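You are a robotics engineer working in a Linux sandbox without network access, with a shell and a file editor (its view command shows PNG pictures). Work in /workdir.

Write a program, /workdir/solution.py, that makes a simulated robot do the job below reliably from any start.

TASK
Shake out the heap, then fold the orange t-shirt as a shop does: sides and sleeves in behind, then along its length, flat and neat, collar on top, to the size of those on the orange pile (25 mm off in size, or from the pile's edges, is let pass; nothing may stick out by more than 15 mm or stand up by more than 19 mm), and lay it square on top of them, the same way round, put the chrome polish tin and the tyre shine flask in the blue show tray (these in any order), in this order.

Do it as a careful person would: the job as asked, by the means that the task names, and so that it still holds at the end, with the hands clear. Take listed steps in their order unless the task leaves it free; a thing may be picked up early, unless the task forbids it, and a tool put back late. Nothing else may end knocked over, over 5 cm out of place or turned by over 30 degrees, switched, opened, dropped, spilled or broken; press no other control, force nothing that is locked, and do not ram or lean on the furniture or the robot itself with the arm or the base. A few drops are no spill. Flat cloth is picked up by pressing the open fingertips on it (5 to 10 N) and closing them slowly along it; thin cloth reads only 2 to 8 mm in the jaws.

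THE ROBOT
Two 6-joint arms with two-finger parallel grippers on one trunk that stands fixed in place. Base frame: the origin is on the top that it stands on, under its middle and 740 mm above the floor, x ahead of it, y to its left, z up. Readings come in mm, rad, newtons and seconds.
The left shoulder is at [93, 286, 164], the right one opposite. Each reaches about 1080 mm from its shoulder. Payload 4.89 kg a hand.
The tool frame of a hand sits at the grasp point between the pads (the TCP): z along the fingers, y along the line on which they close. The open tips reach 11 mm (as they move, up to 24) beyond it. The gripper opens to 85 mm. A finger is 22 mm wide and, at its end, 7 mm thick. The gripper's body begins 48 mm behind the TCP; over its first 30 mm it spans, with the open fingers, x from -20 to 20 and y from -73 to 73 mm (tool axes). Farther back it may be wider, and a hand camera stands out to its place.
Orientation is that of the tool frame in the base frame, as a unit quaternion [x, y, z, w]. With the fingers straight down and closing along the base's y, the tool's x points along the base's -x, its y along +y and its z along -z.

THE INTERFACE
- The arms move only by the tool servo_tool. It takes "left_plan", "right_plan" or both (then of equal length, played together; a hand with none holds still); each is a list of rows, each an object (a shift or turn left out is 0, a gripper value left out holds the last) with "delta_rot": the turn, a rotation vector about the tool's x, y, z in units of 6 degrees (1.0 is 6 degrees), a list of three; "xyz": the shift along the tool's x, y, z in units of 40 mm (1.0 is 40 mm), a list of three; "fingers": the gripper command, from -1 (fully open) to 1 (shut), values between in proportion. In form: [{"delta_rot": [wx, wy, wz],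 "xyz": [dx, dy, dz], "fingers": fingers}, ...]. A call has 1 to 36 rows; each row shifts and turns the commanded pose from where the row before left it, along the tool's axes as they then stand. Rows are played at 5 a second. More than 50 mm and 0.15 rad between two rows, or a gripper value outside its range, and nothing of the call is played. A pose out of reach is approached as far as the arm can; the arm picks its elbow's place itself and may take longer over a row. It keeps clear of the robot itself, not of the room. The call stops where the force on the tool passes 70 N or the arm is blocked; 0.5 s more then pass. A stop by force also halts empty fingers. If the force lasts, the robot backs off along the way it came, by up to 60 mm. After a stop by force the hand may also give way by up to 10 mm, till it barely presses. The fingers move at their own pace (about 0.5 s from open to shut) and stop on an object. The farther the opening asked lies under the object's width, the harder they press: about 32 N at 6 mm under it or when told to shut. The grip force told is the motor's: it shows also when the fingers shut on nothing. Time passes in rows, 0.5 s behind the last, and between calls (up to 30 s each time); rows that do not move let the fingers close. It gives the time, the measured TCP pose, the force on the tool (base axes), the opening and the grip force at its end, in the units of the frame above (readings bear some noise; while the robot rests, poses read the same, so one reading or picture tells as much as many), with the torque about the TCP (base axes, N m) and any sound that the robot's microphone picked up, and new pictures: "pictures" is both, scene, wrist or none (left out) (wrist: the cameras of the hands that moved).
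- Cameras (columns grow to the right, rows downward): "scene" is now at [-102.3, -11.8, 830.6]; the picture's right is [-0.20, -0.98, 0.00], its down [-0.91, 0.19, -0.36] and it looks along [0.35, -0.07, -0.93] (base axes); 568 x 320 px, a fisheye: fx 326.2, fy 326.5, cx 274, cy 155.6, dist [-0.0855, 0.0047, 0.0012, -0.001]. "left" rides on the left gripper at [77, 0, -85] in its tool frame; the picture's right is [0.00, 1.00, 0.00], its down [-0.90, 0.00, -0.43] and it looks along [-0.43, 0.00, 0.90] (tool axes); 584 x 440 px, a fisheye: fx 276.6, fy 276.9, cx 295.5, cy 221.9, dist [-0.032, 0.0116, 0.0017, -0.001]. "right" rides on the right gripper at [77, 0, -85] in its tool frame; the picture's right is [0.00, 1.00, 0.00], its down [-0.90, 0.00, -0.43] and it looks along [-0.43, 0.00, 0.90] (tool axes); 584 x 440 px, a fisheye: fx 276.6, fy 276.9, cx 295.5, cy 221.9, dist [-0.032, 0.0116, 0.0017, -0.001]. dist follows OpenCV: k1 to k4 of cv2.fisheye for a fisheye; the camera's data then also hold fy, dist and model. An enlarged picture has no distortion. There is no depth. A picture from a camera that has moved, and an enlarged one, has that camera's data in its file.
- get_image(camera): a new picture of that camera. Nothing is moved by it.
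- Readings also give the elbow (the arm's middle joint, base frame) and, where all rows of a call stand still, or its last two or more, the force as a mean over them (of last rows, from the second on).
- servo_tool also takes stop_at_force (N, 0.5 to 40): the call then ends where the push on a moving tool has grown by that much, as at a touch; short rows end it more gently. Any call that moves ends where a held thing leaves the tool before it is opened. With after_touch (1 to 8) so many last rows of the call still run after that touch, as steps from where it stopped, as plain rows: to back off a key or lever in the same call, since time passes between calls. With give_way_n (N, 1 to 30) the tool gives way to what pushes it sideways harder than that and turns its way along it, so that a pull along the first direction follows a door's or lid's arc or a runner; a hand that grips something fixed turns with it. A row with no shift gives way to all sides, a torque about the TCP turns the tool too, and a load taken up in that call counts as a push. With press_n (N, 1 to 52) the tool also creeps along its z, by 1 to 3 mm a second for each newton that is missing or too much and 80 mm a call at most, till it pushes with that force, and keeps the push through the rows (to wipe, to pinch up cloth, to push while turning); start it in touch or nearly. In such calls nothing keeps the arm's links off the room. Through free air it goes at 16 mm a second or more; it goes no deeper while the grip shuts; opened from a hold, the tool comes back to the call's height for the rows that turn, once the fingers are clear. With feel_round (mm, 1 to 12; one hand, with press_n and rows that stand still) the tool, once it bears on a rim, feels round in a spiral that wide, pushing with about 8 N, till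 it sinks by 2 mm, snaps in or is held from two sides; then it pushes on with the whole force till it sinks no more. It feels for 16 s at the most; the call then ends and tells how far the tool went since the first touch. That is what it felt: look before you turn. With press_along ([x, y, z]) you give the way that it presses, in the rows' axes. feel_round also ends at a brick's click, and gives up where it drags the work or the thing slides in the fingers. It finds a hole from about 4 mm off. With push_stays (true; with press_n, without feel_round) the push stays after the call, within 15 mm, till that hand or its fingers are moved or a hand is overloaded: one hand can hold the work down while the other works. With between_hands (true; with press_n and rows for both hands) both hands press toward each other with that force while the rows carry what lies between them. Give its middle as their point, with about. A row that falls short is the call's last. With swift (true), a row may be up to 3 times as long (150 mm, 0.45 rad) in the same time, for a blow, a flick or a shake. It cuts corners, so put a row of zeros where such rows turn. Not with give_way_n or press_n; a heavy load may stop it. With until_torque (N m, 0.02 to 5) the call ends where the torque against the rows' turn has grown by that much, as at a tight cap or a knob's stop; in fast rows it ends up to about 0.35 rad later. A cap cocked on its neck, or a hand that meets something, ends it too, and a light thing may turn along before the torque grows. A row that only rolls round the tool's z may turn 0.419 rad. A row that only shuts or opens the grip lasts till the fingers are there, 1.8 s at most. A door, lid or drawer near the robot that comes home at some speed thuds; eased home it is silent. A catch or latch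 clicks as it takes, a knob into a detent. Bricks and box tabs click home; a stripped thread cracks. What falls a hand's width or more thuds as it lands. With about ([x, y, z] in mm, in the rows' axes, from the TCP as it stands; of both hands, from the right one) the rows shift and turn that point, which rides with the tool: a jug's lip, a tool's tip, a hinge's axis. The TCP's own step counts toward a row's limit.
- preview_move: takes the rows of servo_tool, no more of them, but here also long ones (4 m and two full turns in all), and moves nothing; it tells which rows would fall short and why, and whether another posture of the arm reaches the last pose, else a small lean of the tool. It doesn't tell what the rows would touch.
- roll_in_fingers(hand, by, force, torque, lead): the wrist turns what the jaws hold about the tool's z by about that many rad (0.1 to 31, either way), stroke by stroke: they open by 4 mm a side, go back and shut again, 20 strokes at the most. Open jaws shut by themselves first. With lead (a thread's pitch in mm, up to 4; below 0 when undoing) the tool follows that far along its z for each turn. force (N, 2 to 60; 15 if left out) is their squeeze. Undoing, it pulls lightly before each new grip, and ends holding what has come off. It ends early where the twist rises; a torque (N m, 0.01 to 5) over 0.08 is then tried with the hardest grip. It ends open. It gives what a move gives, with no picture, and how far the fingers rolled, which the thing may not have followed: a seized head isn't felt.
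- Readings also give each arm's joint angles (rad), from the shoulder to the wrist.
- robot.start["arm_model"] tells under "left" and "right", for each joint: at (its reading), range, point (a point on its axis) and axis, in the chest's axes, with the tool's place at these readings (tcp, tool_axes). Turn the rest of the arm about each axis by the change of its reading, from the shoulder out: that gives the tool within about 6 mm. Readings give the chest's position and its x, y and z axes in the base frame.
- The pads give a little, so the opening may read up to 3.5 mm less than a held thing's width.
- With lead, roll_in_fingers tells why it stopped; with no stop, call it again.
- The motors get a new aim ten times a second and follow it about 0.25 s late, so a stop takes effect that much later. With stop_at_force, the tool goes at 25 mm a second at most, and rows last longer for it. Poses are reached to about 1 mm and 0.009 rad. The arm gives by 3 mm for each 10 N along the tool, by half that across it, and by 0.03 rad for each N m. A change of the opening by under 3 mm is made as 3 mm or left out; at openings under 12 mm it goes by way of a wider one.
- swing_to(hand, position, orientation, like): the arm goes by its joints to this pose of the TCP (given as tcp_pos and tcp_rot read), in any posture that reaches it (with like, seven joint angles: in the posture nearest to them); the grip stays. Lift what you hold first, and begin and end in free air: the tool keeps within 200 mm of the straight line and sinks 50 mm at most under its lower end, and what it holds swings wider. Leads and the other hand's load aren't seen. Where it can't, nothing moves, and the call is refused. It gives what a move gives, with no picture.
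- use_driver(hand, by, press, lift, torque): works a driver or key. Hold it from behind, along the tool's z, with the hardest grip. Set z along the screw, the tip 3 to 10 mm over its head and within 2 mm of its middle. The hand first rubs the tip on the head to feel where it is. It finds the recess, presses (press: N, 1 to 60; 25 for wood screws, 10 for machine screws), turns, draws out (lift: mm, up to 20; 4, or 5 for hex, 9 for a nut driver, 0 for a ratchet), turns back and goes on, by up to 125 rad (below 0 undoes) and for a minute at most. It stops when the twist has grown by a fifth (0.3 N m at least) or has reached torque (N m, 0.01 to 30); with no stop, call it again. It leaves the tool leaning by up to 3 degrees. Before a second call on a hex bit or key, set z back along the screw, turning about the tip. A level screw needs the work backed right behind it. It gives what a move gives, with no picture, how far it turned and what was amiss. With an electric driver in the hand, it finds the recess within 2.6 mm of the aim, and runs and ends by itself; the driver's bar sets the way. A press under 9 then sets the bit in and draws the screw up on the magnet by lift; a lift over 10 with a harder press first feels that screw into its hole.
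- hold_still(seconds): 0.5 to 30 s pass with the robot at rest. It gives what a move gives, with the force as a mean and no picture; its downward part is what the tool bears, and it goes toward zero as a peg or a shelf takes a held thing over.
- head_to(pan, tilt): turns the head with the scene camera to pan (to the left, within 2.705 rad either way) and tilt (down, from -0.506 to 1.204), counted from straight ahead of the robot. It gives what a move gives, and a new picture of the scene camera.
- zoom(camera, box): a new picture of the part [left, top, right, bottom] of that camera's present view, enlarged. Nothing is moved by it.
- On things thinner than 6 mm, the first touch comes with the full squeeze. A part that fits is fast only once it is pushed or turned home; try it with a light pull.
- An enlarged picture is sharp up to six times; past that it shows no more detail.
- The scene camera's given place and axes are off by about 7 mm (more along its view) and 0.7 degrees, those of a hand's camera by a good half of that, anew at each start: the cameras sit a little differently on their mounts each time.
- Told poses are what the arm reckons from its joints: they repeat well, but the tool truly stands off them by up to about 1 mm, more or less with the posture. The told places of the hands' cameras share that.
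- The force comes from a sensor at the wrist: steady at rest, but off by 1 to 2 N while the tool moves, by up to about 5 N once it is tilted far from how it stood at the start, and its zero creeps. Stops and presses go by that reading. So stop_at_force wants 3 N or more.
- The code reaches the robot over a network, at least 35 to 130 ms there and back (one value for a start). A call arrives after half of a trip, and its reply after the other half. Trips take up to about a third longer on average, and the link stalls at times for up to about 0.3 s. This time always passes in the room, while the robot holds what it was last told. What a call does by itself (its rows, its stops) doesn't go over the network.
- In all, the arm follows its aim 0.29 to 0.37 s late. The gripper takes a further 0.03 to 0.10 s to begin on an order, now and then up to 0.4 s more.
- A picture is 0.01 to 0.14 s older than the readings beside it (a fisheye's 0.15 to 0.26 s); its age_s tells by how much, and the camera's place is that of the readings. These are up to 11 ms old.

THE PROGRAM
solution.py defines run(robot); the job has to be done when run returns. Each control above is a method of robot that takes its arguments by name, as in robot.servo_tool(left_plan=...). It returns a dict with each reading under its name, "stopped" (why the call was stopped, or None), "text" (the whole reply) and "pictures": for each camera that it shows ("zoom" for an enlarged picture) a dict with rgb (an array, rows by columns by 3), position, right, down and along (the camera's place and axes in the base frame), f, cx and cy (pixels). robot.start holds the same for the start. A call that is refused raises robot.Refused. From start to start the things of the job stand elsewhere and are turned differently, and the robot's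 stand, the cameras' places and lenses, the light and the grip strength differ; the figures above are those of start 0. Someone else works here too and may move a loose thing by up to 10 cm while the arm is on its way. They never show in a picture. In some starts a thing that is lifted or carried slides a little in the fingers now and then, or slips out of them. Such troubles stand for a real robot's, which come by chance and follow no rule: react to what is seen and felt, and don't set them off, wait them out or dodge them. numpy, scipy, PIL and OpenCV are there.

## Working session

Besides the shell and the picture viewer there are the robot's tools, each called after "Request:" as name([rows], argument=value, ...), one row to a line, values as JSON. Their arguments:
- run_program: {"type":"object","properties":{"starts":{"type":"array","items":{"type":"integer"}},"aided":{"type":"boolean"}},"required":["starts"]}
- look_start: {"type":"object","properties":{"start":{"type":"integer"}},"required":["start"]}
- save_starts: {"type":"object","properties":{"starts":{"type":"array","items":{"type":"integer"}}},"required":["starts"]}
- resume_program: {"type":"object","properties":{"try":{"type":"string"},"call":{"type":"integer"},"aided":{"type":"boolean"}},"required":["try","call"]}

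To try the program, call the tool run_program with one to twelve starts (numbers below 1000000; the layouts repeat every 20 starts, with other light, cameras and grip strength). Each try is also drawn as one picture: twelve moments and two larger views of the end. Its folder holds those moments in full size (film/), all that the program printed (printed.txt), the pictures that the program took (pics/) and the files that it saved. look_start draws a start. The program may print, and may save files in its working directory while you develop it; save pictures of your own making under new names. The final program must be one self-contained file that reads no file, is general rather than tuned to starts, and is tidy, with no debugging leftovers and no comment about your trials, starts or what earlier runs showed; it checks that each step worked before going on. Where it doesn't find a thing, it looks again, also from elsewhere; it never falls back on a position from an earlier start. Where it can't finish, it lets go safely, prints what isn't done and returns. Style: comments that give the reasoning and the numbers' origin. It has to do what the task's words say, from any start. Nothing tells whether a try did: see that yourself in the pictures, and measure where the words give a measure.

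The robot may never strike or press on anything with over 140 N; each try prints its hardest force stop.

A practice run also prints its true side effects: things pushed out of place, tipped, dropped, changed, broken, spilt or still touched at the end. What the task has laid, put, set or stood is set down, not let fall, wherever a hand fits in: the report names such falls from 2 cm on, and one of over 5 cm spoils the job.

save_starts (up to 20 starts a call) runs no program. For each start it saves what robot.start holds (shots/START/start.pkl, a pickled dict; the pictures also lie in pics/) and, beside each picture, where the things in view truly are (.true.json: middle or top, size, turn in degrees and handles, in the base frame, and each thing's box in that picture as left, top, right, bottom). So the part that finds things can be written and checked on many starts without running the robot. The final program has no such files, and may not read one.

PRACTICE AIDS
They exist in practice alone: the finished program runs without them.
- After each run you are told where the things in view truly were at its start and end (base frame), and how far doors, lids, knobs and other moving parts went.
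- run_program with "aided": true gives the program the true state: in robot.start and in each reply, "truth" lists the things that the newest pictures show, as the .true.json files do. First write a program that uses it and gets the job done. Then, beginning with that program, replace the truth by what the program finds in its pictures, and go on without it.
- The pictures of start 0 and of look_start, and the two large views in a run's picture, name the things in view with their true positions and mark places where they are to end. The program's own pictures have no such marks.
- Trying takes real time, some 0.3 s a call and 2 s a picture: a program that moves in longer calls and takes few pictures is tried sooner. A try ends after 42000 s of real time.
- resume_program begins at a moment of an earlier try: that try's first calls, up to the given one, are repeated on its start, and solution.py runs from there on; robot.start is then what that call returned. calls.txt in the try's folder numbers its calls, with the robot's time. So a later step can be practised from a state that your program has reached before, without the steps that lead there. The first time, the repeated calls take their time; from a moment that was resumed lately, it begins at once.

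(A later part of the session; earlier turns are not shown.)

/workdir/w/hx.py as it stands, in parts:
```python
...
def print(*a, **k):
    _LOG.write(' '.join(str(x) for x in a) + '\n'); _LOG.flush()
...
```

Request:
run_program(starts=[1,6,0,17,11,3], aided=true)

```text
start 1: the program ran to its end; ended at 120 s after 58 calls; force stops 0; side effects: meet tee is still touched; picture: runs/009_start1/film.png
truly, at the start (base frame, mm): orange t-shirt middle [590.0, 262.0, 44.0], its own corners (two of the hem, then the upper outer ends) [[518.0, 323.0, 4.0], [611.0, 268.0, 2.0], [444.0, 230.0, 12.0], [583.0, 353.0, 1.0]], the middle of its top edge [645.0, 162.0, 5.0], 12% lying open; chrome polish tin middle [396.0, -99.0, 28.0], turned -179.0 degrees; meet tray top [226.0, 59.0, 4.0], turned 45.0 degrees; tyre shine flask middle [397.0, -189.0, 62.0], turned -179.0 degrees; polish board middle [396.0, -144.0, 5.0], turned -179.0 degrees; folded orange t-shirt middle [649.0, 654.0, 29.0], turned 59.0 degrees
truly, at the end (base frame, mm): orange t-shirt middle [553.0, 58.0, 116.0], its own corners (two of the hem, then the upper outer ends) [[525.0, -34.0, 22.0], [588.0, 37.0, 2.0], [481.0, 157.0, 1.0], [617.0, 16.0, 62.0]], the middle of its top edge [538.0, -14.0, 28.0], 11% lying open; chrome polish tin middle [396.0, -99.0, 28.0], turned -179.0 degrees; meet tray top [226.0, 59.0, 4.0], turned 45.0 degrees; tyre shine flask middle [397.0, -189.0, 62.0], turned -179.0 degrees; polish board middle [396.0, -144.0, 5.0], turned -179.0 degrees
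['shake_out', 'lay_flat', 'fold_sides', 'fold_length', "a hand can't get to its goal", 'CRASH']

start 6: the program ran to its end; ended at 203 s after 94 calls; force stops 0; side effects: none; picture: runs/009_start6/film.png
truly, at the start (base frame, mm): orange t-shirt middle [570.0, 218.0, 44.0], its own corners (two of the hem, then the upper outer ends) [[642.0, 158.0, 4.0], [549.0, 213.0, 2.0], [715.0, 250.0, 12.0], [576.0, 128.0, 1.0]], the middle of its top edge [515.0, 318.0, 5.0], 12% lying open; chrome polish tin middle [407.0, -196.0, 28.0], turned 41.0 degrees; meet tray top [224.0, 68.0, 4.0], turned 18.0 degrees; tyre shine flask middle [348.0, -128.0, 62.0], turned 41.0 degrees; polish board middle [378.0, -162.0, 5.0], turned 41.0 degrees
truly, at the end (base frame, mm): orange t-shirt middle [563.0, 195.0, 17.0], its own corners (two of the hem, then the upper outer ends) [[349.0, 287.0, 15.0], [541.0, -32.0, 22.0], [590.0, 2.0, 21.0], [643.0, 325.0, 49.0]], the middle of its top edge [509.0, 297.0, 6.0], 30% lying open; chrome polish tin middle [407.0, -196.0, 28.0], turned 41.0 degrees; meet tray top [224.0, 68.0, 4.0], turned 18.0 degrees; tyre shine flask middle [348.0, -128.0, 62.0], turned 41.0 degrees; polish board middle [378.0, -162.0, 5.0], turned 41.0 degrees
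['shake_out', 'shake_out', 'shake_out', 'shake_out', 'shake_out', 'TIME']

start 0: the program ran to its end; ended at 172 s after 124 calls; force stops 0; side effects: meet tee is still touched; picture: runs/009_start0/film.png
truly, at the start (base frame, mm): orange t-shirt middle [519.0, 262.0, 44.0], its own corners (two of the hem, then the upper outer ends) [[447.0, 323.0, 4.0], [540.0, 268.0, 2.0], [374.0, 230.0, 12.0], [513.0, 353.0, 1.0]], the middle of its top edge [574.0, 162.0, 5.0], 12% lying open; chrome polish tin middle [289.0, -126.0, 28.0], turned -173.0 degrees; meet tray top [196.0, 72.0, 4.0], turned 42.0 degrees; tyre shine flask middle [300.0, -215.0, 62.0], turned -173.0 degrees; folded orange t-shirt middle [586.0, 616.0, 29.0], turned 45.0 degrees; folded orange t-shirt middle [594.0, 616.0, 10.0], turned 42.0 degrees; polish board middle [295.0, -170.0, 5.0], turned -173.0 degrees
truly, at the end (base frame, mm): orange t-shirt middle [319.0, 194.0, 17.0], its own corners (two of the hem, then the upper outer ends) [[595.0, -2.0, 6.0], [520.0, -67.0, 7.0], [182.0, 348.0, 14.0], [353.0, 364.0, 3.0]], the middle of its top edge [97.0, 309.0, 62.0], 40% lying open; chrome polish tin middle [289.0, -126.0, 28.0], turned -173.0 degrees; meet tray top [196.0, 72.0, 4.0], turned 42.0 degrees; tyre shine flask middle [300.0, -215.0, 62.0], turned -173.0 degrees; polish board middle [295.0, -170.0, 5.0], turned -173.0 degrees
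['shake_out', 'lay_flat', 'fold_sides', "a hand can't get to its goal", 'shake_out', "a hand can't get to its goal", 'shake_out', "a hand can't get to its goal", 'shake_out', "a hand can't get to its goal", 'shake_out', "a hand can't get to its goal", 'shake_out', "a hand can't get to its goal", 'shake_out', "a hand can't get to its goal", 'shake_out', "a hand can't get to its goal", 'TIME']

start 17: the program ran to its end; ended at 189 s after 106 calls; force stops 0; side effects: none; picture: runs/009_start17/film.png
truly, at the start (base frame, mm): orange t-shirt middle [519.0, 191.0, 44.0], its own corners (two of the hem, then the upper outer ends) [[447.0, 252.0, 4.0], [540.0, 197.0, 2.0], [374.0, 159.0, 12.0], [513.0, 282.0, 1.0]], the middle of its top edge [574.0, 92.0, 5.0], 12% lying open; chrome polish tin middle [410.0, -127.0, 28.0], turned 136.0 degrees; meet tray top [188.0, -66.0, 4.0], turned 77.0 degrees; tyre shine flask middle [348.0, -193.0, 62.0], turned 136.0 degrees; polish board middle [379.0, -160.0, 5.0], turned 136.0 degrees
truly, at the end (base frame, mm): orange t-shirt middle [367.0, 347.0, 35.0], its own corners (two of the hem, then the upper outer ends) [[375.0, 340.0, 60.0], [329.0, 252.0, 66.0], [266.0, 305.0, 7.0], [405.0, 303.0, 42.0]], the middle of its top edge [384.0, 340.0, 1.0], 12% lying open; chrome polish tin middle [410.0, -127.0, 28.0], turned 136.0 degrees; meet tray top [188.0, -66.0, 4.0], turned 77.0 degrees; tyre shine flask middle [348.0, -193.0, 62.0], turned 136.0 degrees; polish board middle [379.0, -160.0, 5.0], turned 136.0 degrees
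['shake_out', 'lay_flat', 'fold_sides', 'fold_length', 'stack', "the pile can't be made out", 'shake_out', "the shirt's lowest corner is not in view", 'TIME']

start 11: the program ran to its end; ended at 123 s after 58 calls; force stops 0; side effects: meet tee is still touched; picture: runs/009_start11/film.png
truly, at the start (base frame, mm): orange t-shirt middle [590.0, 262.0, 44.0], its own corners (two of the hem, then the upper outer ends) [[518.0, 323.0, 4.0], [611.0, 268.0, 2.0], [444.0, 230.0, 12.0], [583.0, 353.0, 1.0]], the middle of its top edge [645.0, 162.0, 5.0], 12% lying open; chrome polish tin middle [476.0, -60.0, 28.0], turned 135.0 degrees; meet tray top [247.0, 82.0, 4.0], turned 19.0 degrees; tyre shine flask middle [412.0, -124.0, 62.0], turned 135.0 degrees; polish board middle [444.0, -92.0, 5.0], turned 135.0 degrees; folded orange t-shirt middle [667.0, 630.0, 29.0], turned 43.0 degrees
truly, at the end (base frame, mm): orange t-shirt middle [582.0, 128.0, 72.0], its own corners (two of the hem, then the upper outer ends) [[699.0, 8.0, 4.0], [557.0, 255.0, 8.0], [449.0, 336.0, 10.0], [583.0, 71.0, 65.0]], the middle of its top edge [504.0, 108.0, 2.0], 20% lying open; chrome polish tin middle [476.0, -60.0, 28.0], turned 135.0 degrees; meet tray top [247.0, 82.0, 4.0], turned 19.0 degrees; tyre shine flask middle [412.0, -124.0, 62.0], turned 135.0 degrees; polish board middle [444.0, -92.0, 5.0], turned 135.0 degrees; folded orange t-shirt middle [667.0, 630.0, 29.0], turned 43.0 degrees; folded orange t-shirt middle [675.0, 630.0, 10.0], turned 40.0 degrees
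['shake_out', 'lay_flat', 'fold_sides', 'fold_length', "a hand can't get to its goal", 'CRASH']

start 3: the program ran to its end; ended at 182 s after 106 calls; force stops 0; side effects: meet tee on the floor; picture: runs/009_start3/film.png
truly, at the start (base frame, mm): orange t-shirt middle [519.0, 333.0, 44.0], its own corners (two of the hem, then the upper outer ends) [[447.0, 393.0, 4.0], [540.0, 338.0, 2.0], [374.0, 301.0, 12.0], [513.0, 424.0, 1.0]], the middle of its top edge [574.0, 233.0, 5.0], 12% lying open; chrome polish tin middle [368.0, 18.0, 28.0], turned 176.0 degrees; meet tray top [174.0, 84.0, 4.0], turned 45.0 degrees; tyre shine flask middle [362.0, -72.0, 62.0], turned 176.0 degrees; polish board middle [365.0, -27.0, 5.0], turned 176.0 degrees; folded orange t-shirt middle [616.0, 715.0, 29.0], turned 44.0 degrees; folded orange t-shirt middle [624.0, 715.0, 10.0], turned 41.0 degrees
truly, at the end (base frame, mm): orange t-shirt middle [-57.0, 1061.0, -707.0], its own corners (two of the hem, then the upper outer ends) [[-50.0, 1114.0, -739.0], [-102.0, 1069.0, -711.0], [49.0, 1141.0, -739.0], [-168.0, 1094.0, -739.0]], the middle of its top edge [-55.0, 1138.0, -694.0], 15% lying open; chrome polish tin middle [199.0, 50.0, 22.0], turned -179.0 degrees; meet tray top [174.0, 84.0, 4.0], turned 45.0 degrees; tyre shine flask middle [140.0, 107.0, 56.0], turned -135.0 degrees
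[]
```

```bash
cd /workdir; ls runs/009_start1; cut -c1-260 runs/009_start1/log.txt
```

```text
calls.txt
film
film.png
log.pkl
log.txt
pics
printed.txt
s_01_after_.png
s_02_lay_diagonal3.png
s_03_after_shake_out.png
s_04_lay_flat3.png
s_05_after_lay_flat.png
s_06_fold_sides4.png
s_07_fold_sides5.png
s_08_after_fold_sides.png
s_09_trouble.png
solution.py
v_00_.png
v_01_shake_out.png
v_02_lay_flat.png
v_03_fold_sides.png
layout 1 None
  1 head_to     0 wall   2.1 t=1.1 
      T [[595, -138, 4], [622, -243, 2], [477, -151, 12], [662, -163, 1]] [571, -342, 5] 0.12 144.0
== survey () min 0.0
  2 servo_tool  7 wall   2.2 t=3.5 | L [ 499.5 -129.3  619.7] y0 l0 w85.0 g0 F[0.6 0.4 0.1] | R [  60.2 -479.5  389.9] y45 l0 w85.0 g0 F[ 0.1 -0.   0.2] 
  3 hold_still  0 wall   1.0 t=4.6 
  4 zoom        0 wall   1.1 
  5 servo_tool  8 wall   2.0 t=7.0 | L [ 347.8 -130.7  620.5] y179 l0 w85.0 g0 F[ 0.1 -0.3 -0.2] 
  6 hold_still  0 wall   1.5 t=8.1 
  7 zoom        0 wall   1.1 
== find_pile ([918.4 -14.5]) min 0.2
  8 servo_tool 10 wall   2.5 t=11.1 | L [935.8 -15.6 440. ] y0 l0 w85.0 g0 F[ 0.2 -0.2  0.2] | R [  59.7 -480.5  389.8] y45 l0 w85.0 g0 F[0.1 0.1 0.2] 
  9 hold_still  0 wall   0.9 t=12.2 
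 10 zoom        0 wall   1.6 
  -> find_pile Box([924.3  -0.1] 13.8deg 286x372)
shift [ 0.5 -1.   0. ] edges -501.0 318.0 things_end 272 lane 506 Box([924.3  -0.1] 13.8deg 286x372)
   truth folded orange t-shirt Box([921.4   3.5] 14.0deg 286x372) max u 1105
   truth polish board Box([ 178.2 -381.8] -44.0deg 100x170) max u 273
   truth tyre shine flask Box([ 147.1 -414.4] -44.0deg 44x30) max u 173
   truth chrome polish tin Box([ 210. -350.] -44.0deg 52x52) max u 247
== find_shirt () min 0.3
 11 servo_tool  7 wall   2.8 t=15.3 | L [ 500.5 -129.7  620. ] y0 l0 w85.0 g0 F[-0.1 -0.3  0. ] | R [  59.8 -480.1  389.8] y45 l0 w85.0 g0 F[0.1 0.4 0. ] 
 12 hold_still  0 wall   1.0 t=16.4 
 13 zoom        0 wall   1.0 
  -> find_shirt Blob(Box([ 594.1 -253.4] -84.2deg 229x254) area 43744 fill 0.75)
 14 zoom        0 wall   1.1 
print None chosen shake_out
as_folded (Box([ 602.8 -235.1] 15.1deg 214x224), 26.213650504891177)
== shake_out (Blob(Box([ 594.1 -253.4] -84.2deg 229x254) area 43744 fill 0.75)) min 0.4
 15 servo_tool  5 wall   1.8 t=18.5 | L [ 477.  -172.8   57.3] y-27 l0 w70.5 g0 F[-0.1  0.1  0.5] 
 16 servo_tool  2 wall  25.4 t=19.6 | L [ 477.3 -172.6    1.3] y-27 l0 w70.5 g0 F[0.  0.7 1. ] 
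      T [[595, -138, 4], [622, -243, 2], [472, -153, 11], [662, -163, 1]] [571, -342, 5] 0.12 144.0
 17 servo_tool  5 wall 236.7 t=26.5 | L [ 477.9 -173.8    1. ] y-26 l0 w7.3 g11 F[0.1 1.1 5.3] 
      T [[595, -138, 4], [622, -243, 2], [462, -163, 13], [662, -163, 1]] [571, -342, 5] 0.11 144.0
 18 servo_tool 31 wall 261.6 t=34.7 | L [561.9   7.4 313.1] y-90 l0 w7.3 g10 F[ 0.3 -0.4 -0.2] | R [ 465.8 -413.9  241.2] y76 l0 w85.0 g0 F[-0.1  0.4  0.2] 
      T [[431, -527, -43], [511, -271, 25], [564, 24, 325], [490, -344, 1]] [552, -27, 19] 0.22 345.0
 19 hold_still  0 wall  30.5 t=35.8 
      T [[430, -528, -43], [511, -271, 25], [564, 23, 325], [490, -344, 1]] [552, -27, 19] 0.22 345.0
 20 zoom        0 wall   3.2 
      T [[431, -527, -43], [511, -271, 25], [564, 23, 325], [490, -344, 1]] [552, -27, 19] 0.22 345.0
 21 servo_tool  3 wall  37.7 t=37.4 | R [ 409.9 -485.1   56.5] y76 l0 w60.3 g0 F[0.3 0.6 0.4] 
      T [[430, -528, -43], [511, -271, 25], [564, 24, 325], [490, -344, 1]] [552, -27, 19] 0.22 345.0
 22 servo_tool  2 wall  28.8 t=38.5 | R [ 409.7 -485.8    2. ] y77 l0 w60.3 g0 F[-0.6  0.7  3.5] 
      T [[430, -533, -39], [511, -271, 25], [564, 24, 325], [490, -344, 1]] [552, -27, 19] 0.23 345.0
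 23 servo_tool  5 wall  81.8 t=41.2 | R [ 410.9 -486.     1.8] y77 l0 w3.6 g21 F[1.  0.4 4.1] 
      T [[413, -526, -34], [511, -271, 25], [564, 24, 325], [490, -344, 1]] [552, -27, 19] 0.22 345.0
== lay_diagonal (735) min 12.2
 24 servo_tool 13 wall 110.3 t=44.6 | L [805.6 168.8 519.8] y-145 l0 w7.3 g10 F[-1.7 -0.6 -0.1] | R [118.5 -81.7 520. ] y35 l0 w3.6 g22 F[ 2.1  0.8 -0.4] 
      T [[71, -117, 490], [407, 34, 200], [819, 175, 532], [309, 30, 125]] [645, 116, 256] 0.13 553.0
 25 zoom        0 wall   3.5 
      T [[73, -115, 489], [407, 28, 200], [820, 175, 532], [310, 33, 126]] [643, 127, 257] 0.14 553.0
 26 servo_tool 21 wall 200.7 t=50.8 | L [ 645.5 -221.2   70.7] y-144 l0 w40.0 g0 F[ 0.6 -0.4  0.2] | R [ 392.7 -450.5   59.1] y34 l0 w40.3 g0 F[ 0.1  0.1 -0.1] 
      T [[337, -484, 7], [450, -120, 2], [605, -269, 27], [325, 6, 6]] [697, -30, 5] 0.4 54.0
== find_shirt () min 17.4
 27 servo_tool 10 wall   7.8 t=53.8 | L [ 498.3 -131.3  620. ] y0 l0 w85.0 g0 F[-0.2  0.9  0. ] | R [  61.  -480.6  390.3] y44 l0 w85.0 g0 F[0.8 0.4 0.2] 
 28 hold_still  0 wall   1.0 t=54.8 
 29 zoom        0 wall   1.2 
  -> find_shirt Blob(Box([ 530.8 -231.7] -0.7deg 457x505) area 132345 fill 0.57)
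 30 zoom        0 wall   1.0 
print None chosen lay_flat
== lay_flat ([476.   5.], [ 346.8 -465.3]) min 17.6
 31 servo_tool  6 wall   2.1 t=57.2 | L [475.    5.7  56.8] y-90 l0 w45.2 g0 F[-0.1  0.8  0.5] | R [ 346.6 -463.7   56.1] y90 l0 w45.2 g0 F[0.7 0.1 0.1] 
 32 servo_tool  2 wall  15.0 t=58.4 | L [476.1   4.8   2.5] y-89 l0 w45.5 g0 F[-0.4  0.3  4.5] | R [ 347.3 -465.5    3. ] y89 l0 w45.5 g0 F[-0.1 -0.1  3. ] 
      T [[337, -482, 12], [450, -120, 2], [605, -269, 27], [326, 5, 7]] [697, -30, 5] 0.4 54.0
 33 servo_tool  5 wall 258.9 t=65.3 | L [476.7   4.5   2.2] y-90 l0 w8.3 g2 F[ 1.3 -0.3  6.3] | R [ 347.4 -465.5    3.2] y89 l0 w4.4 g21 F[1.2 0.4 4.5] 
      T [[346, -485, 16], [448, -121, 2], [612, -268, 27], [343, 12, 7]] [684, -22, 6] 0.38 54.0
 34 servo_tool 10 wall  90.7 t=68.2 | L [843.9  63.3 563. ] y-90 l0 w3.9 g15 F[-0.2 -1.1 -0.2] | R [ 650.  -485.3  561.3] y90 l50 w3.9 g22 F[ 2.5  0.6 -0.5] 
      T [[640, -503, 570], [678, -503, 138], [775, -8, 30], [793, 19, 458]] [890, 99, 354] 0.16 576.0
 35 zoom        0 wall   4.1 
      T [[640, -503, 571], [680, -504, 140], [776, -8, 30], [795, 18, 455]] [875, 111, 353] 0.15 576.0
 36 servo_tool 20 wall 147.4 t=73.3 | L [299.9  66.2  55.4] y-89 l17 w40.0 g0 F[ 1.1  0.6 -0.5] | R [ 317.5 -484.6   55.1] y89 l0 w40.0 g0 F[ 0.5  0.2 -0.3] 
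      T [[305, -506, 4], [687, -501, 1], [776, -5, 3], [368, 23, 1]] [503, 143, 2] 0.82 55.0
== find_shirt () min 26.2
 37 servo_tool  7 wall   3.5 t=76.4 | L [ 499.3 -132.   619.8] y0 l0 w84.8 g0 F[-0.1  0.   0.2] | R [  59.8 -477.9  389.6] y44 l0 w84.8 g0 F[ 0.7  0.3 -0.3] 
 38 hold_still  0 wall   0.9 t=77.5 
 39 zoom        0 wall   1.2 
  -> find_shirt Blob(Box([ 535.6 -172.2] 2.6deg 499x667) area 282129 fill 0.85)
 40 zoom        0 wall   1.3 
print [498.7 -81.2] chosen shake_out
as_folded (Box([ 521.7 -163.9] -2.0deg 446x659), 32.98103426548266)
rough_flat [491.8 158. ] [ 698.5 -499. ] -1.9549829927293985 misfit 6.320558004281223 diag 688.7102428518375
FORCED
== fold_sides (Blob(Box([ 535.6 -172.2] 2.6deg 499x667) area 282129 fill 0.85), [491.8 158. ], [ 698.5 -499. ], [0. 1.]) min 26.4
 41 servo_tool  6 wall   2.7 t=80.8 | L [629.7 125.3  56.5] y-89 l0 w40.3 g0 F[0.6 0.6 0.1] | R [ 611.8 -481.7   58.9] y90 l0 w40.0 g0 F[ 0.6 -0.1  1. ] 
 42 servo_tool  2 wall  16.0 t=81.9 | L [631.4 125.5   2.2] y-90 l0 w40.3 g0 F[-0.7 -0.1  2.8] | R [ 609.7 -483.4    2.3] y90 l0 w40.0 g0 F[0.1 0.6 2.7] 
      T [[305, -506, 4], [687, -501, 1], [776, -5, 3], [368, 23, 1]] [503, 143, 2] 0.82 55.0
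 43 servo_tool  5 wall 342.4 t=93.5 | L [631.6 125.3   1.9] y-90 l0 w7.5 g2 F[-3.8  0.1 20.4] | R [ 610.4 -483.2    2.1] y90 l0 w4.4 g21 F[-0.1  0.3  4.4] 
      T [[318, -516, 3], [672, -499, 2], [776, -5, 1], [369, 23, 1]] [518, 145, 2] 0.82 47.0
== strip_site (620.9459323405912) min 32.4
  -> strip_site ([ 615. -491.], [0. 1.])
 44 servo_tool 11 wall  81.8 t=96.4 | L [544.8 129.4 497.4] y-90 l0 w3.9 g21 F[ 0.4 -0.7 -0.6] | R [ 545.6 -490.   497.5] y89 l25 w3.9 g21 F[ 1.4  1.1 -0.5] 
      T [[556, -518, 152], [564, -507, 397], [557, 45, 270], [539, 16, 34]] [544, 151, 383] 0.12 513.0
 45 zoom        0 wall   4.0 
      T [[552, -518, 151], [562, -507, 397], [556, 46, 269], [525, 17, 34]] [544, 151, 383] 0.13 513.0
 46 servo_tool  8 wall  60.1 t=99.1 | L [284.5 129.1 249.8] y-89 l22 w3.9 g21 F[ 1.3  0.6 -0.7] | R [ 284.9 -491.1  251.1] y89 l0 w3.9 g21 F[ 1.1  0.8 -0.4] 
      T [[385, -513, -14], [300, -505, 150], [319, 46, 28], [530, 8, 1]] [292, 152, 143] 0.34 268.0
 47 zoom        0 wall   4.1 
      T [[385, -513, -14], [303, -505, 150], [317, 46, 27], [530, 8, 1]] [292, 152, 143] 0.35 268.0
 48 servo_tool 15 wall 106.9 t=103.3 | L [614.5 130.2  55.9] y-89 l0 w40.0 g0 F[ 0.4 -0.1 -0.1] | R [ 613.6 -490.7   54.9] y89 l0 w40.0 g0 F[0.7 0.4 0. ] 
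      T [[440, -515, -16], [509, -506, 0], [385, 40, 6], [590, 7, 1]] [489, 152, 2] 0.47 27.0
== find_shirt () min 36.7
 49 servo_tool  7 wall   2.9 t=106.5 | L [ 502.2 -130.2  620.4] y0 l0 w84.8 g0 F[-0.1  0.4 -0.1] | R [  61.3 -482.7  390.1] y45 l0 w85.0 g0 F[0.3 0.3 0. ] 
 50 hold_still  0 wall   1.8 t=107.8 
 51 zoom        0 wall   1.1 
  -> find_shirt Blob(Box([ 481.2 -164.7] -0.6deg 261x671) area 156982 fill 0.90)
 52 zoom        0 wall   1.1 
print [459.  -71.9] chosen shake_out
as_folded (Box([ 482.  -164.8] -1.8deg 238x668), 17.77553467334178)
FORCED
== fold_length (Blob(Box([ 481.2 -164.7] -0.6deg 261x671) area 156982 fill 0.90), Box([ 482.  -164.8] -1.8deg 238x668)) min 36.8
 53 servo_tool  6 wall   2.5 t=111.0 | L [ 591.4 -196.9   57.9] y-91 l6 w60.1 g0 F[ 0.4 -0.1  0.6] | R [ 364.  -188.9   56.3] y87 l5 w60.3 g0 F[ 0.8  0.4 -0.3] 
 54 servo_tool  2 wall  13.4 t=112.1 | L [ 592.3 -195.9    3.1] y-92 l5 w60.3 g0 F[-0.5  1.8  4.2] | R [ 363.8 -188.8    3.3] y88 l5 w60.8 g1 F[0.4 0.4 3.5] 
      T [[439, -515, -16], [509, -506, 0], [385, 40, 6], [590, 7, 1]] [489, 152, 2] 0.47 27.0
 55 servo_tool  7 wall  85.6 t=115.0 | L [ 562.7 -194.7    3.8] y-91 l27 w3.9 g18 F[0.  0.4 4.8] | R [ 393.1 -189.4    4.5] y88 l27 w3.9 g21 F[3.  0.4 5.5] 
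      T [[434, -515, -10], [507, -503, 1], [385, 38, 6], [590, 7, 1]] [487, 151, 2] 0.46 29.0
 56 servo_tool  8 wall  70.9 t=117.3 | L [568.6 -35.1 161.4] y-91 l48 w3.9 g16 F[-0.6  0.1  1.1] | R [399.1 -20.5 160.4] y88 l48 w3.9 g21 F[ 2.8 -0.1 -0.8] 
      ! left hand out of reach, approached as far as the arm can: row 7 (row 7: the arm would meet the other arm; short by 20.0 mm and 0.017 rad)
      ! right hand out of reach, approached as far as the arm can: row 7 (row 7: the arm would meet the other arm; short by 11.0 mm and 0.017 rad)
      T [[436, -269, 2], [505, -252, 2], [384, 42, 5], [588, 3, 1]] [488, 151, 2] 0.29 177.0
!!! TROUBLE a hand can't get to its goal
 57 zoom        0 wall   4.3 
== put_down () min 39.7
 58 servo_tool 12 wall  69.9 t=120.0 | L [577.  -71.2 322.4] y-90 l0 w0.0 g4 F[ 0.5 -0.4  0. ] | R [ 435.8 -352.3  322.9] y89 l0 w3.9 g21 F[ 0.9 -0.1 -0.1] stopped in row 9 (left hand): the held thing left the tool; the commanded pose is now the measured one
      T [[349, -395, 22], [442, -390, 2], [451, -229, 1], [448, -426, 63]] [371, -391, 28] 0.11 348.0
Traceback (most recent call last):
  File "solution.py", line 1098, in chain
    last = action.__name__; job.notes.append(last); action(*args)
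                                                    ~~~~~~^^^^^^^
  File "solution.py", line 1072, in g
    try: return f(self, *a)
                ~^^^^^^^^^^
  File "solution.py", line 999, in g
    print('==', f.__name__, show(a), 'min %.1f' % ((time.time() - self.robot.t0) / 60)); r = f(self, *a, **k)
                                                                                             ~^^^^^^^^^^^^^^^
  File "solution.py", line 771, in fold_length
    self.lay(ways, {hand: [pose.but(at=pose.at + back * axis, z=pose.z + 10) for pose in poses[-2::-1]]
    ~~~~~~~~^^^^^^^^^^^^^^^^^^^^^^^^^^^^^^^^^^^^^^^^^^^^^^^^^^^^^^^^^^^^^^^^^^^^^^^^^^^^^^^^^^^^^^^^^^^
  File "solution.py", line 638, in lay
    self.arms.move(ways, list(np.broadcast_to(step, count)) + [48] * (len(ways[L]) - count))
    ~~~~~~~~~~~~~~^^^^^^^^^^^^^^^^^^^^^^^^^^^^^^^^^^^^^^^^^^^^^^^^^^^^^^^^^^^^^^^^^^^^^^^^^^
  File "solution.py", line 1064, in _split_move
    _move(self, {h: w[min(a, len(w) - 1):b] for h, w in ways.items()}, steps[a:b], **o)
    ~~~~~^^^^^^^^^^^^^^^^^^^^^^^^^^^^^^^^^^^^^^^^^^^^^^^^^^^^^^^^^^^^^^^^^^^^^^^^^^^^^^
  File "solution.py", line 242, in move
    raise Trouble("a hand can't get to its goal")
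<run_path>.Trouble: a hand can't get to its goal

During handling of the above exception, another exception occurred:

Traceback (most recent call last):
  File "solution.py", line 1108, in run
    elif chain(job, MINUTES):
         ~~~~~^^^^^^^^^^^^^^
  File "solution.py", line 1102, in chain
    print('!!! TROUBLE', e); job.notes.append(str(e)[:50]); snap(robot, 'trouble'); job.put_down(); last = 'trouble'
                                                                                    ~~~~~~~~~~~~^^
  File "solution.py", line 999, in g
    print('==', f.__name__, show(a), 'min %.1f' % ((time.time() - self.robot.t0) / 60)); r = f(self, *a, **k)
                                                                                             ~^^^^^^^^^^^^^^^
  File "solution.py", line 654, in put_down
    self.arms.move(ways, 90)
    ~~~~~~~~~~~~~~^^^^^^^^^^
  File "solution.py", line 1064, in _split_move
    _move(self, {h: w[min(a, len(w) - 1):b] for h, w in ways.items()}, steps[a:b], **o)
    ~~~~~^^^^^^^^^^^^^^^^^^^^^^^^^^^^^^^^^^^^^^^^^^^^^^^^^^^^^^^^^^^^^^^^^^^^^^^^^^^^^^
  File "solution.py", line 234, in move
    raise Trouble("a move was stopped: " + self.state["stopped"])
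<run_path>.Trouble: a move was stopped: stopped in row 9 (left hand): the held thing left the tool; the commanded pose is now the measured one
```

```bash
cd /workdir; cat w/show.py; SC=.45 COLS=6 python3 w/show.py '009_start*' 'v_*.png'
```

```text
import sys,glob,os
sys.path.insert(0,'/workdir/w')
from geo import *
# show.py run_dir pattern... -> w/t.png
d=sys.argv[1]; a=[]
sc=float(os.environ.get('SC',1)); cols=int(os.environ.get('COLS',3))
for pat in sys.argv[2:]:
    for f in sorted(glob.glob(f'/workdir/runs/{d}/{pat}')):
        im=cv2.imread(f); im=cv2.resize(im,None,fx=sc,fy=sc,interpolation=cv2.INTER_AREA)
        cv2.putText(im,f.split('/')[3][:12]+' '+os.path.basename(f)[:-4],(4,14),0,0.45,(0,255,0),1); a.append(im)
cv2.imwrite('/workdir/w/t.png',tile(a,cols))
```

```bash
cd /workdir; SC=.6 COLS=6 python3 w/show.py '009_start*' 'v_0[1-9]*.png'; python3 -c "
import cv2; print(cv2.imread('/workdir/w/t.png').shape, cv2.imread('/workdir/runs/009_start1/s_01_after_.png').shape)"
```

```text
(1560, 1980, 3) (568, 568, 3)
```

View /workdir/w/t.png

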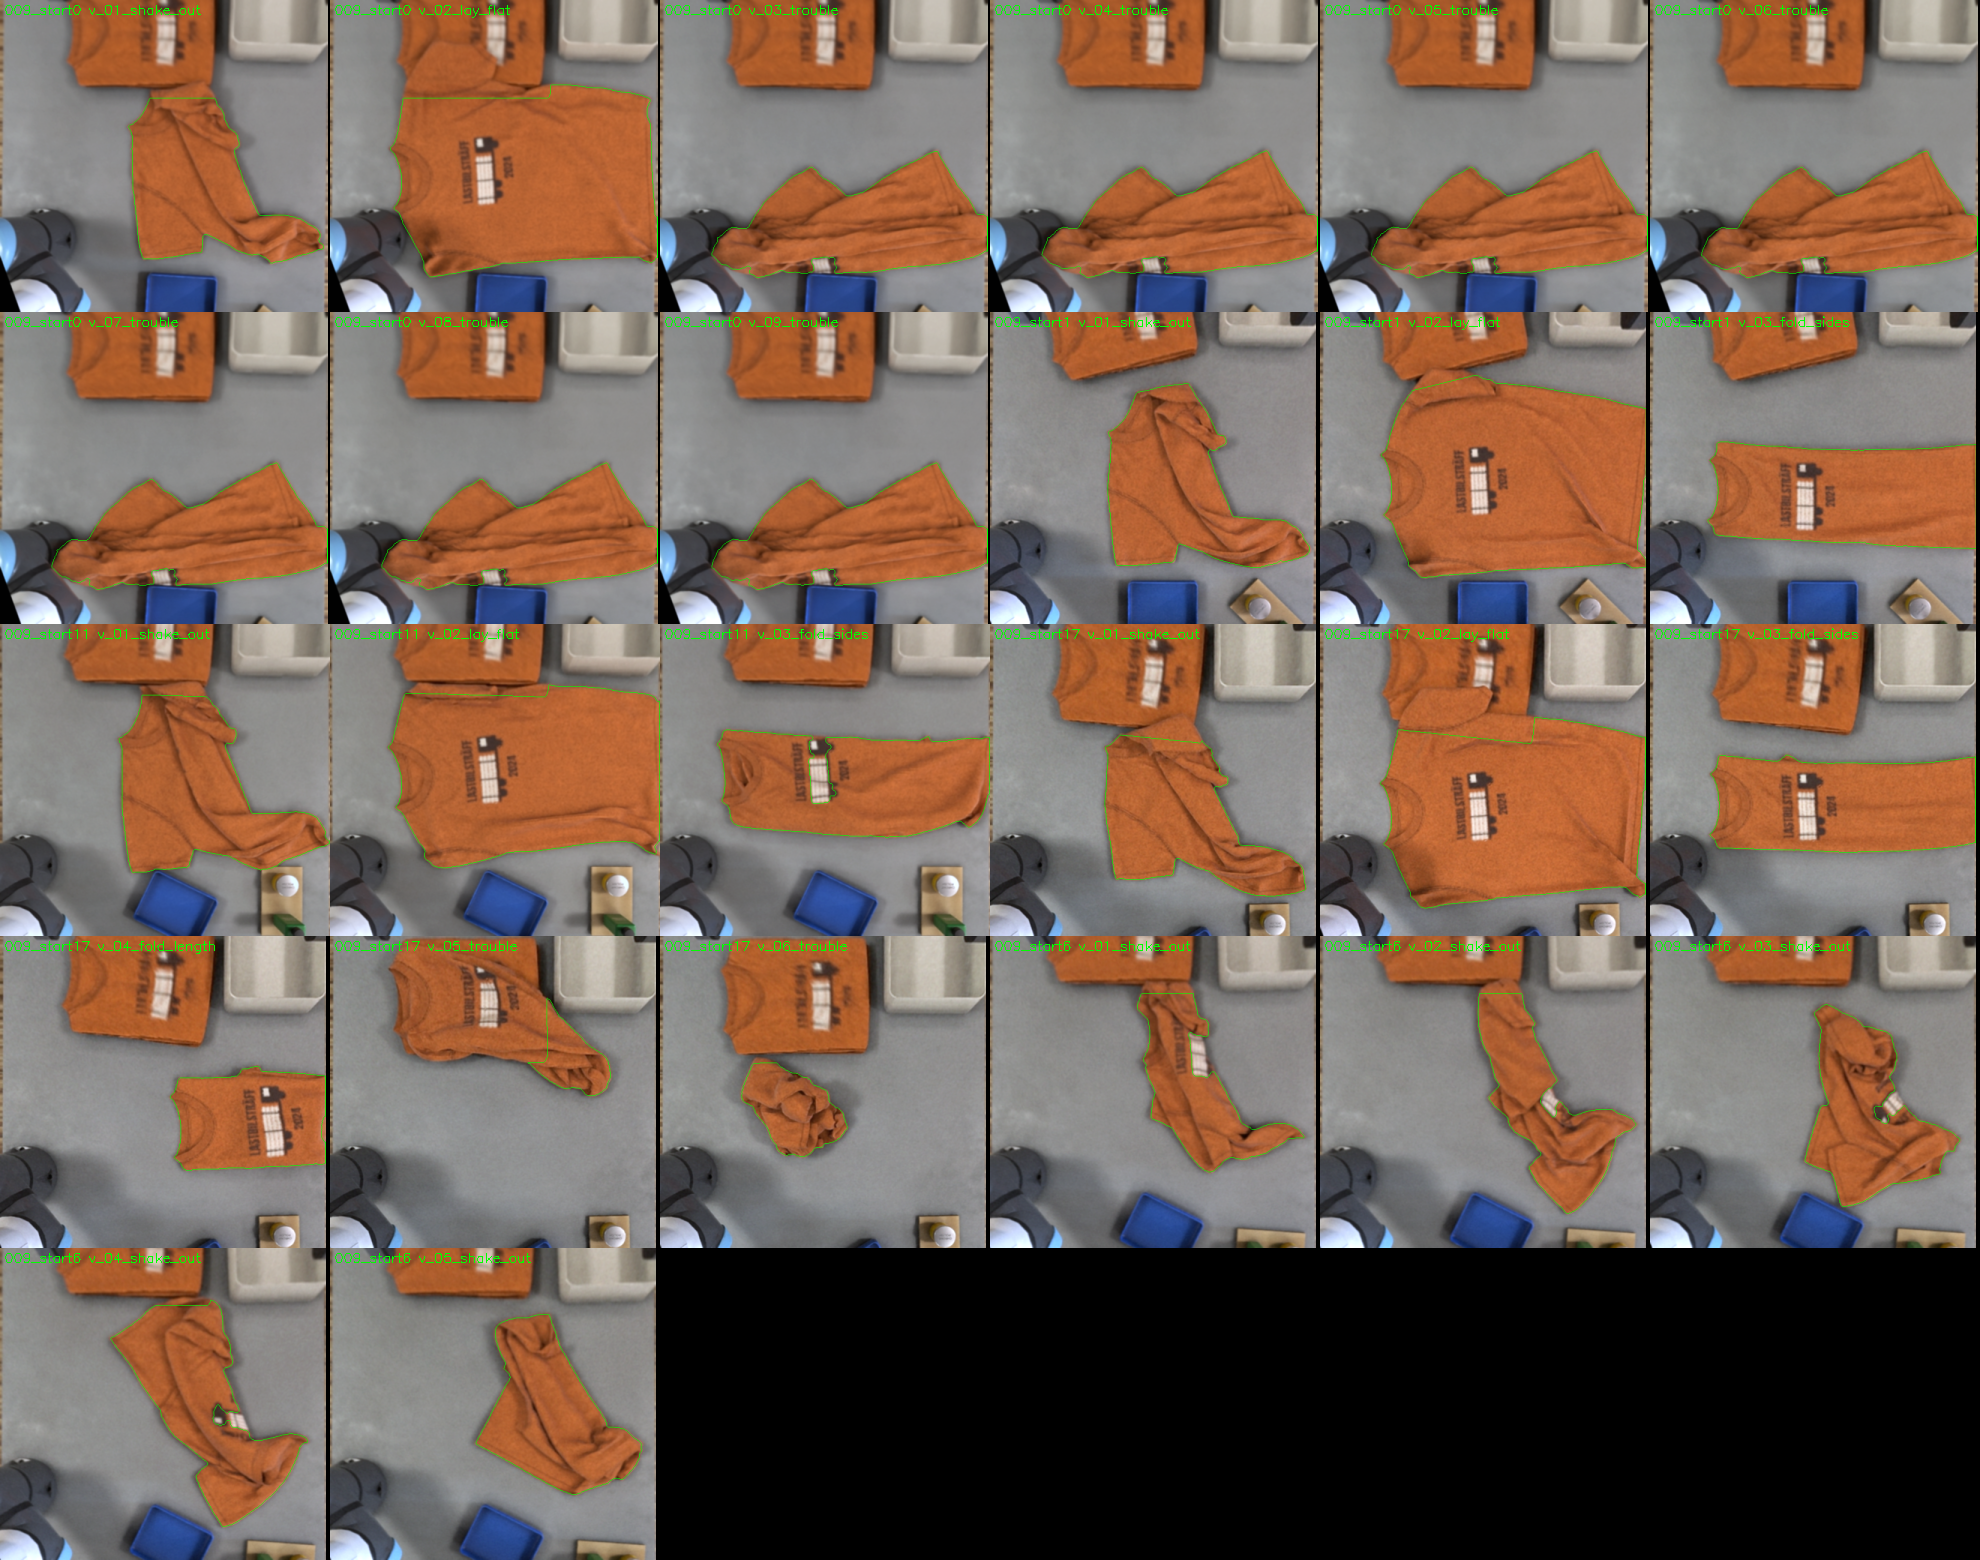

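```bash
cd /workdir; cat > w/lg.sh <<'E'
#!/bin/bash
# lg.sh run_dir from_pattern [n]: compact log
grep -v -E 'hold_still|zoom ' /workdir/runs/$1/log.txt | awk '/^      T/{if($0==p)next; p=$0} {print}' | sed -e 's/servo_tool/s/; s/  */ /g; s/\.[0-9]\([] ,]\)/\1/g' | awk -v pat="$2" '$0~pat{f=1} f' | head -${3:-60} | cut -c1-${W:-230}
E
chmod +x w/lg.sh; w/lg.sh 009_start17 '== lay_flat' 75
```

```text
== lay_flat ([470 17. ], [ 287 -453]) min 18.7
 31 s 6 wall 1 t=56 | L [469 16 56] y-89 l0 w45 g0 F[ 0 -0. 0] | R [ 286 -452 56] y89 l0 w45 g0 F[-0 0 -0] 
 32 s 2 wall 20 t=57 | L [470 16 2] y-89 l0 w45 g0 F[-0 1 6] | R [ 288. -453 2] y89 l0 w45 g0 F[-0 0 4] 
 T [[279, -467, 14], [451, -93, 2], [536, -270, 24], [325, 11, 3]] [652, -25, 33] 0.37 76.0
 33 s 5 wall 289 t=65 | L [470 16 2] y-89 l0 w3 g31 F[ 0 -1 6. ] | R [ 288 -453 2] y89 l0 w7 g4 F[ 0 -0 5] 
 T [[286, -467, 13], [448, -93, 2], [537, -271, 24], [340, 22, 5]] [644, -21, 41] 0.36 75.0
 34 s 10 wall 97 t=68 | L [774 65 562] y-89 l0 w3 g31 F[-0 -1 -1. ] | R [ 629. -477 561] y90 l46 w3 g31 F[-1 3. 0] 
 T [[620, -489, 569], [664, -499, 132], [710, 18, 40], [725, 28, 456]] [810, 116, 356] 0.15 576.0
 T [[620, -489, 569], [665, -499, 132], [717, 17, 40], [723, 25, 457]] [805, 122, 356] 0.15 576.0
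 36 s 19 wall 153 t=72 | L [258 70 54] y-90 l14 w40 g0 F[0. 0 0. ] | R [ 288 -479 55] y90 l0 w40 g0 F[ 0 0 -0] 
 T [[260, -490, 9], [623, -476, 2], [716, 17, 40], [327, 23, 1]] [466, 146, 2] 0.82 66.0
== find_shirt () min 28.1
 37 s 7 wall 9 t=75 | L [ 497 -133 619] y0 l0 w85 g0 F[-0 0 -0] | R [ 60 -478 389] y45 l0 w85 g0 F[0 0 0] 
 T [[260, -490, 8], [623, -476, 2], [716, 17, 40], [327, 23, 1]] [466, 146, 2] 0.82 66.0
 -> find_shirt Blob(Box([ 471 -167] 2.9deg 462x668) area 258365 fill 0.84)
print [464 -76] chosen shake_out
as_folded (Box([ 463 -161] 3.8deg 414x652), 30.685443278947787)
rough_flat [451 163] [ 656 -493. ] -2.105099872780926 misfit 6.102469417447265 diag 687.677747374039
FORCED
== fold_sides (Blob(Box([ 471 -167] 2.9deg 462x668) area 258365 fill 0.84), [451 163], [ 656 -493. ], [0. 1.]) min 28.3
 41 s 6 wall 2 t=79 | L [587 131 57] y-90 l0 w40 g0 F[-0 0 0] | R [ 567 -481 57] y89 l0 w40 g0 F[-0 0 -0] 
 42 s 2 wall 15 t=80 | L [591 130 2] y-90 l0 w40 g0 F[-1 -0 4. ] | R [ 568. -477 2] y89 l0 w40 g0 F[-1 -0 3. ] 
 T [[260, -490, 8], [623, -476, 2], [716, 17, 40], [327, 23, 1]] [467, 147, 2] 0.82 66.0
 43 s 5 wall 248 t=87 | L [590 129 2. ] y-90 l0 w3 g32 F[ 1 -0 6] | R [ 568 -477 2] y90 l0 w5 g5 F[0 0 6] 
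 T [[269, -491, 3], [617, -479, 2], [713, 20, 40], [327, 23, 1]] [481, 148, 2] 0.82 66.0
== strip_site (619.4503407069641) min 32.8
 -> strip_site ([ 615. -485.], [0. 1.])
 44 s 11 wall 128 t=90 | L [544 135 497] y-90 l0 w3 g32 F[-0 -0 -0] | R [ 548. -486 496] y90 l24 w4 g4 F[-0 1 0. ] 
 T [[541, -521, 170], [572, -499, 371], [554, 57, 263], [532, 8, 38]] [548, 151, 383] 0.12 510.0
 T [[537, -522, 170], [571, -499, 371], [557, 57, 263], [528, 8, 38]] [549, 151, 383] 0.12 510.0
 46 s 8 wall 99 t=93 | L [285 135 249] y-89 l24 w3 g32 F[ 0 -1 -0] | R [ 283 -485 250] y90 l0 w4 g3 F[-0 0 -0] 
 T [[335, -509, 0], [318, -495, 124], [327, 62, 22], [535, 3, 3]] [307, 150, 141] 0.33 264.0
 T [[335, -509, 0], [317, -495, 124], [327, 62, 22], [535, 3, 3]] [307, 150, 141] 0.33 265.0
 48 s 15 wall 160 t=97 | L [614 134 55] y-89 l0 w40 g0 F[ 0 -0 -0] | R [ 613 -485 54] y89 l0 w40 g0 F[-0 0 -0] 
 T [[418, -510, -3], [478, -498, 1], [383, 56, 7], [600, 1, 1]] [488, 151, 2] 0.44 28.0
== find_shirt () min 39.4
 49 s 7 wall 2 t=100 | L [ 497 -128 620] y0 l0 w85 g0 F[-0 0 -0] | R [ 60 -479 388] y45 l0 w85 g0 F[0 0 0. ] 
 -> find_shirt Blob(Box([ 489 -161] -0.6deg 241x664) area 144893 fill 0.90)
print [464 -71] chosen shake_out
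as_folded (Box([ 486. -161] -0.5deg 222x663), 13.033096606175263)
FORCED
== fold_length (Blob(Box([ 489 -161] -0.6deg 241x664) area 144893 fill 0.90), Box([ 486. -161] -0.5deg 222x663)) min 39.5
 53 s 6 wall 1 t=103 | L [ 589 -190. 57] y-90 l6 w60 g0 F[-0 -0 0] | R [ 369 -191 56. ] y89 l5 w60 g0 F[0 0 0] 
 54 s 2 wall 13 t=104 | L [ 589 -192 3] y-90 l5 w60 g0 F[-1 0 3] | R [ 372 -190 4. ] y89 l6 w60 g0 F[0 0 4. ] 
 55 s 7 wall 220 t=111 | L [ 562 -192 3] y-90 l27 w5 g2 F[ 1 -0 3] | R [ 397 -190 3] y89 l27 w5 g5 F[-1 1 3] 
 T [[416, -508, -1], [477, -496, 1], [382, 54, 8], [600, 1, 1]] [487, 151, 2] 0.43 28.0
 56 s 7 wall 68 t=114 | L [563 -16 192] y-90 l50 w3 g31 F[-0 0 -0] | R [398 -13 192] y90 l51 w3 g31 F[-1 2 0] 
 T [[431, -216, 2], [486, -195, 1], [379, 61, 6], [590, -10, 2]] [488, 151, 2] 0.24 205.0
 T [[431, -216, 2], [486, -195, 1], [379, 61, 6], [590, -10, 2]] [488, 151, 2] 0.24 204.0
 58 s 6 wall 58 t=116 | L [ 560 -302 191] y-90 l40 w3 g31 F[-0 0 -0] | R [ 397 -302 192] y89 l40 w3 g32 F[-0 2 0] 
 T [[456, -337, 2], [485, -300, 2], [363, -181, 11], [576, -214, 1]] [463, -77, 2] 0.19 205.0
 60 s 13 wall 110 t=119 | L [ 587. -475 57] y-90 l6 w60 g0 F[-0 0 0] | R [ 367 -473. 57] y89 l6 w60 g0 F[0 0 0] 
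 T [[454, -365, 1], [484, -333, 1], [364, -235, 6], [576, -264, 3]] [464, -132, 2] 0.25 50.0
== find_shirt () min 47.4
 61 s 7 wall 10 t=122 | L [ 498 -130 620] y0 l0 w85 g0 F[ 0 0 -0] | R [ 62. -479 391] y45 l0 w85 g0 F[0. 0 0] 
 -> find_shirt Blob(Box([ 485 -301] 1.7deg 254x389) area 86145 fill 0.87)
print [ 456 -361] chosen lay_flat
as_folded (Box([ 476 -299] 2.8deg 233x383), 18.33876269776559)
FORCED
== stack (Box([ 476 -299] 2.8deg 233x383)) min 47.7
== slide_pile (Box([789 -29] 4.3deg 286x372)) min 47.7
 65 s 8 wall 2 t=126 | L [1003 67 80] y-5 l0 w84 g0 F[ 0 -0. 0] 
 66 s 16 wall 5 t=130 | L [958 98 88] y4 l0 w85 g0 F[ 0 -0. 0] 
== find_pile ([789 -29]) min 47.8
 67 s 5 wall 2 t=131 | L [808 -29 440] y0 l0 w85 g0 F[-0 0 0] | R [ 60. -480 390] y45 l0 w85 g0 F[0 0 0] 
 -> find_pile Box([777 -22] 0.3deg 286x372)
 70 s 8 wall 2 t=135 | L [ 584 -216 62] y-87 l12 w60 g0 F[0 0 0] | R [ 358 -228 60] y-87 l12 w60 g0 F[0. 0 0] 
 71 s 2 wall 14 t=136 | L [ 587 -217 7] y-86 l11 w60 g0 F[-0 -0 2] | R [ 360. -228 7] y-87 l11 w60 g0 F[-0 1 3] 
 72 s 6 wall 109 t=139 | L [ 562 -218 5] y-87 l27 w4 g31 F[-0 0 3] | R [ 383 -226 5] y-86 l27 w4 g31 F[-1 1 4] 
 T [[454, -365, 1], [484, -334, 1], [383, -233, 7], [576, -263, 1]] [461, -133, 2] 0.24 50.0
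 73 s 12 wall 133 t=144 | L [ 716 -211 342] y-80 l35 w4 g32 F[-0 -0 0] | R [ 538 -216 340] y-97 l43 w4 g31 F[-1 1 0] 
 T [[510, -346, 1], [514, -310, 1], [537, -223, 338], [566, -177, 113]] [619, -132, 315] 0.17 372.0
 T [[510, -346, 1], [514, -310, 1], [537, -223, 338], [565, -177, 113]] [619, -132, 315] 0.17 372.0
 75 s 5 wall 78 t=146 | L [ 868 -221 311] y-79 l16 w4 g31 F[-0 -0 0] | R [ 688 -224. 313] y-98 l42 w4 g31 F[-1. 1 0] 
 T [[601, -327, 2], [585, -298, 1], [687, -231, 310], [717, -184, 86]] [767, -148, 273] 0.18 344.0
```

```bash
cd /workdir; SC=.8 COLS=4 python3 w/show.py '009_start17' 's_0[2-9]*.png' 's_1[0-3]*.png'
```

```text
(no output)
```

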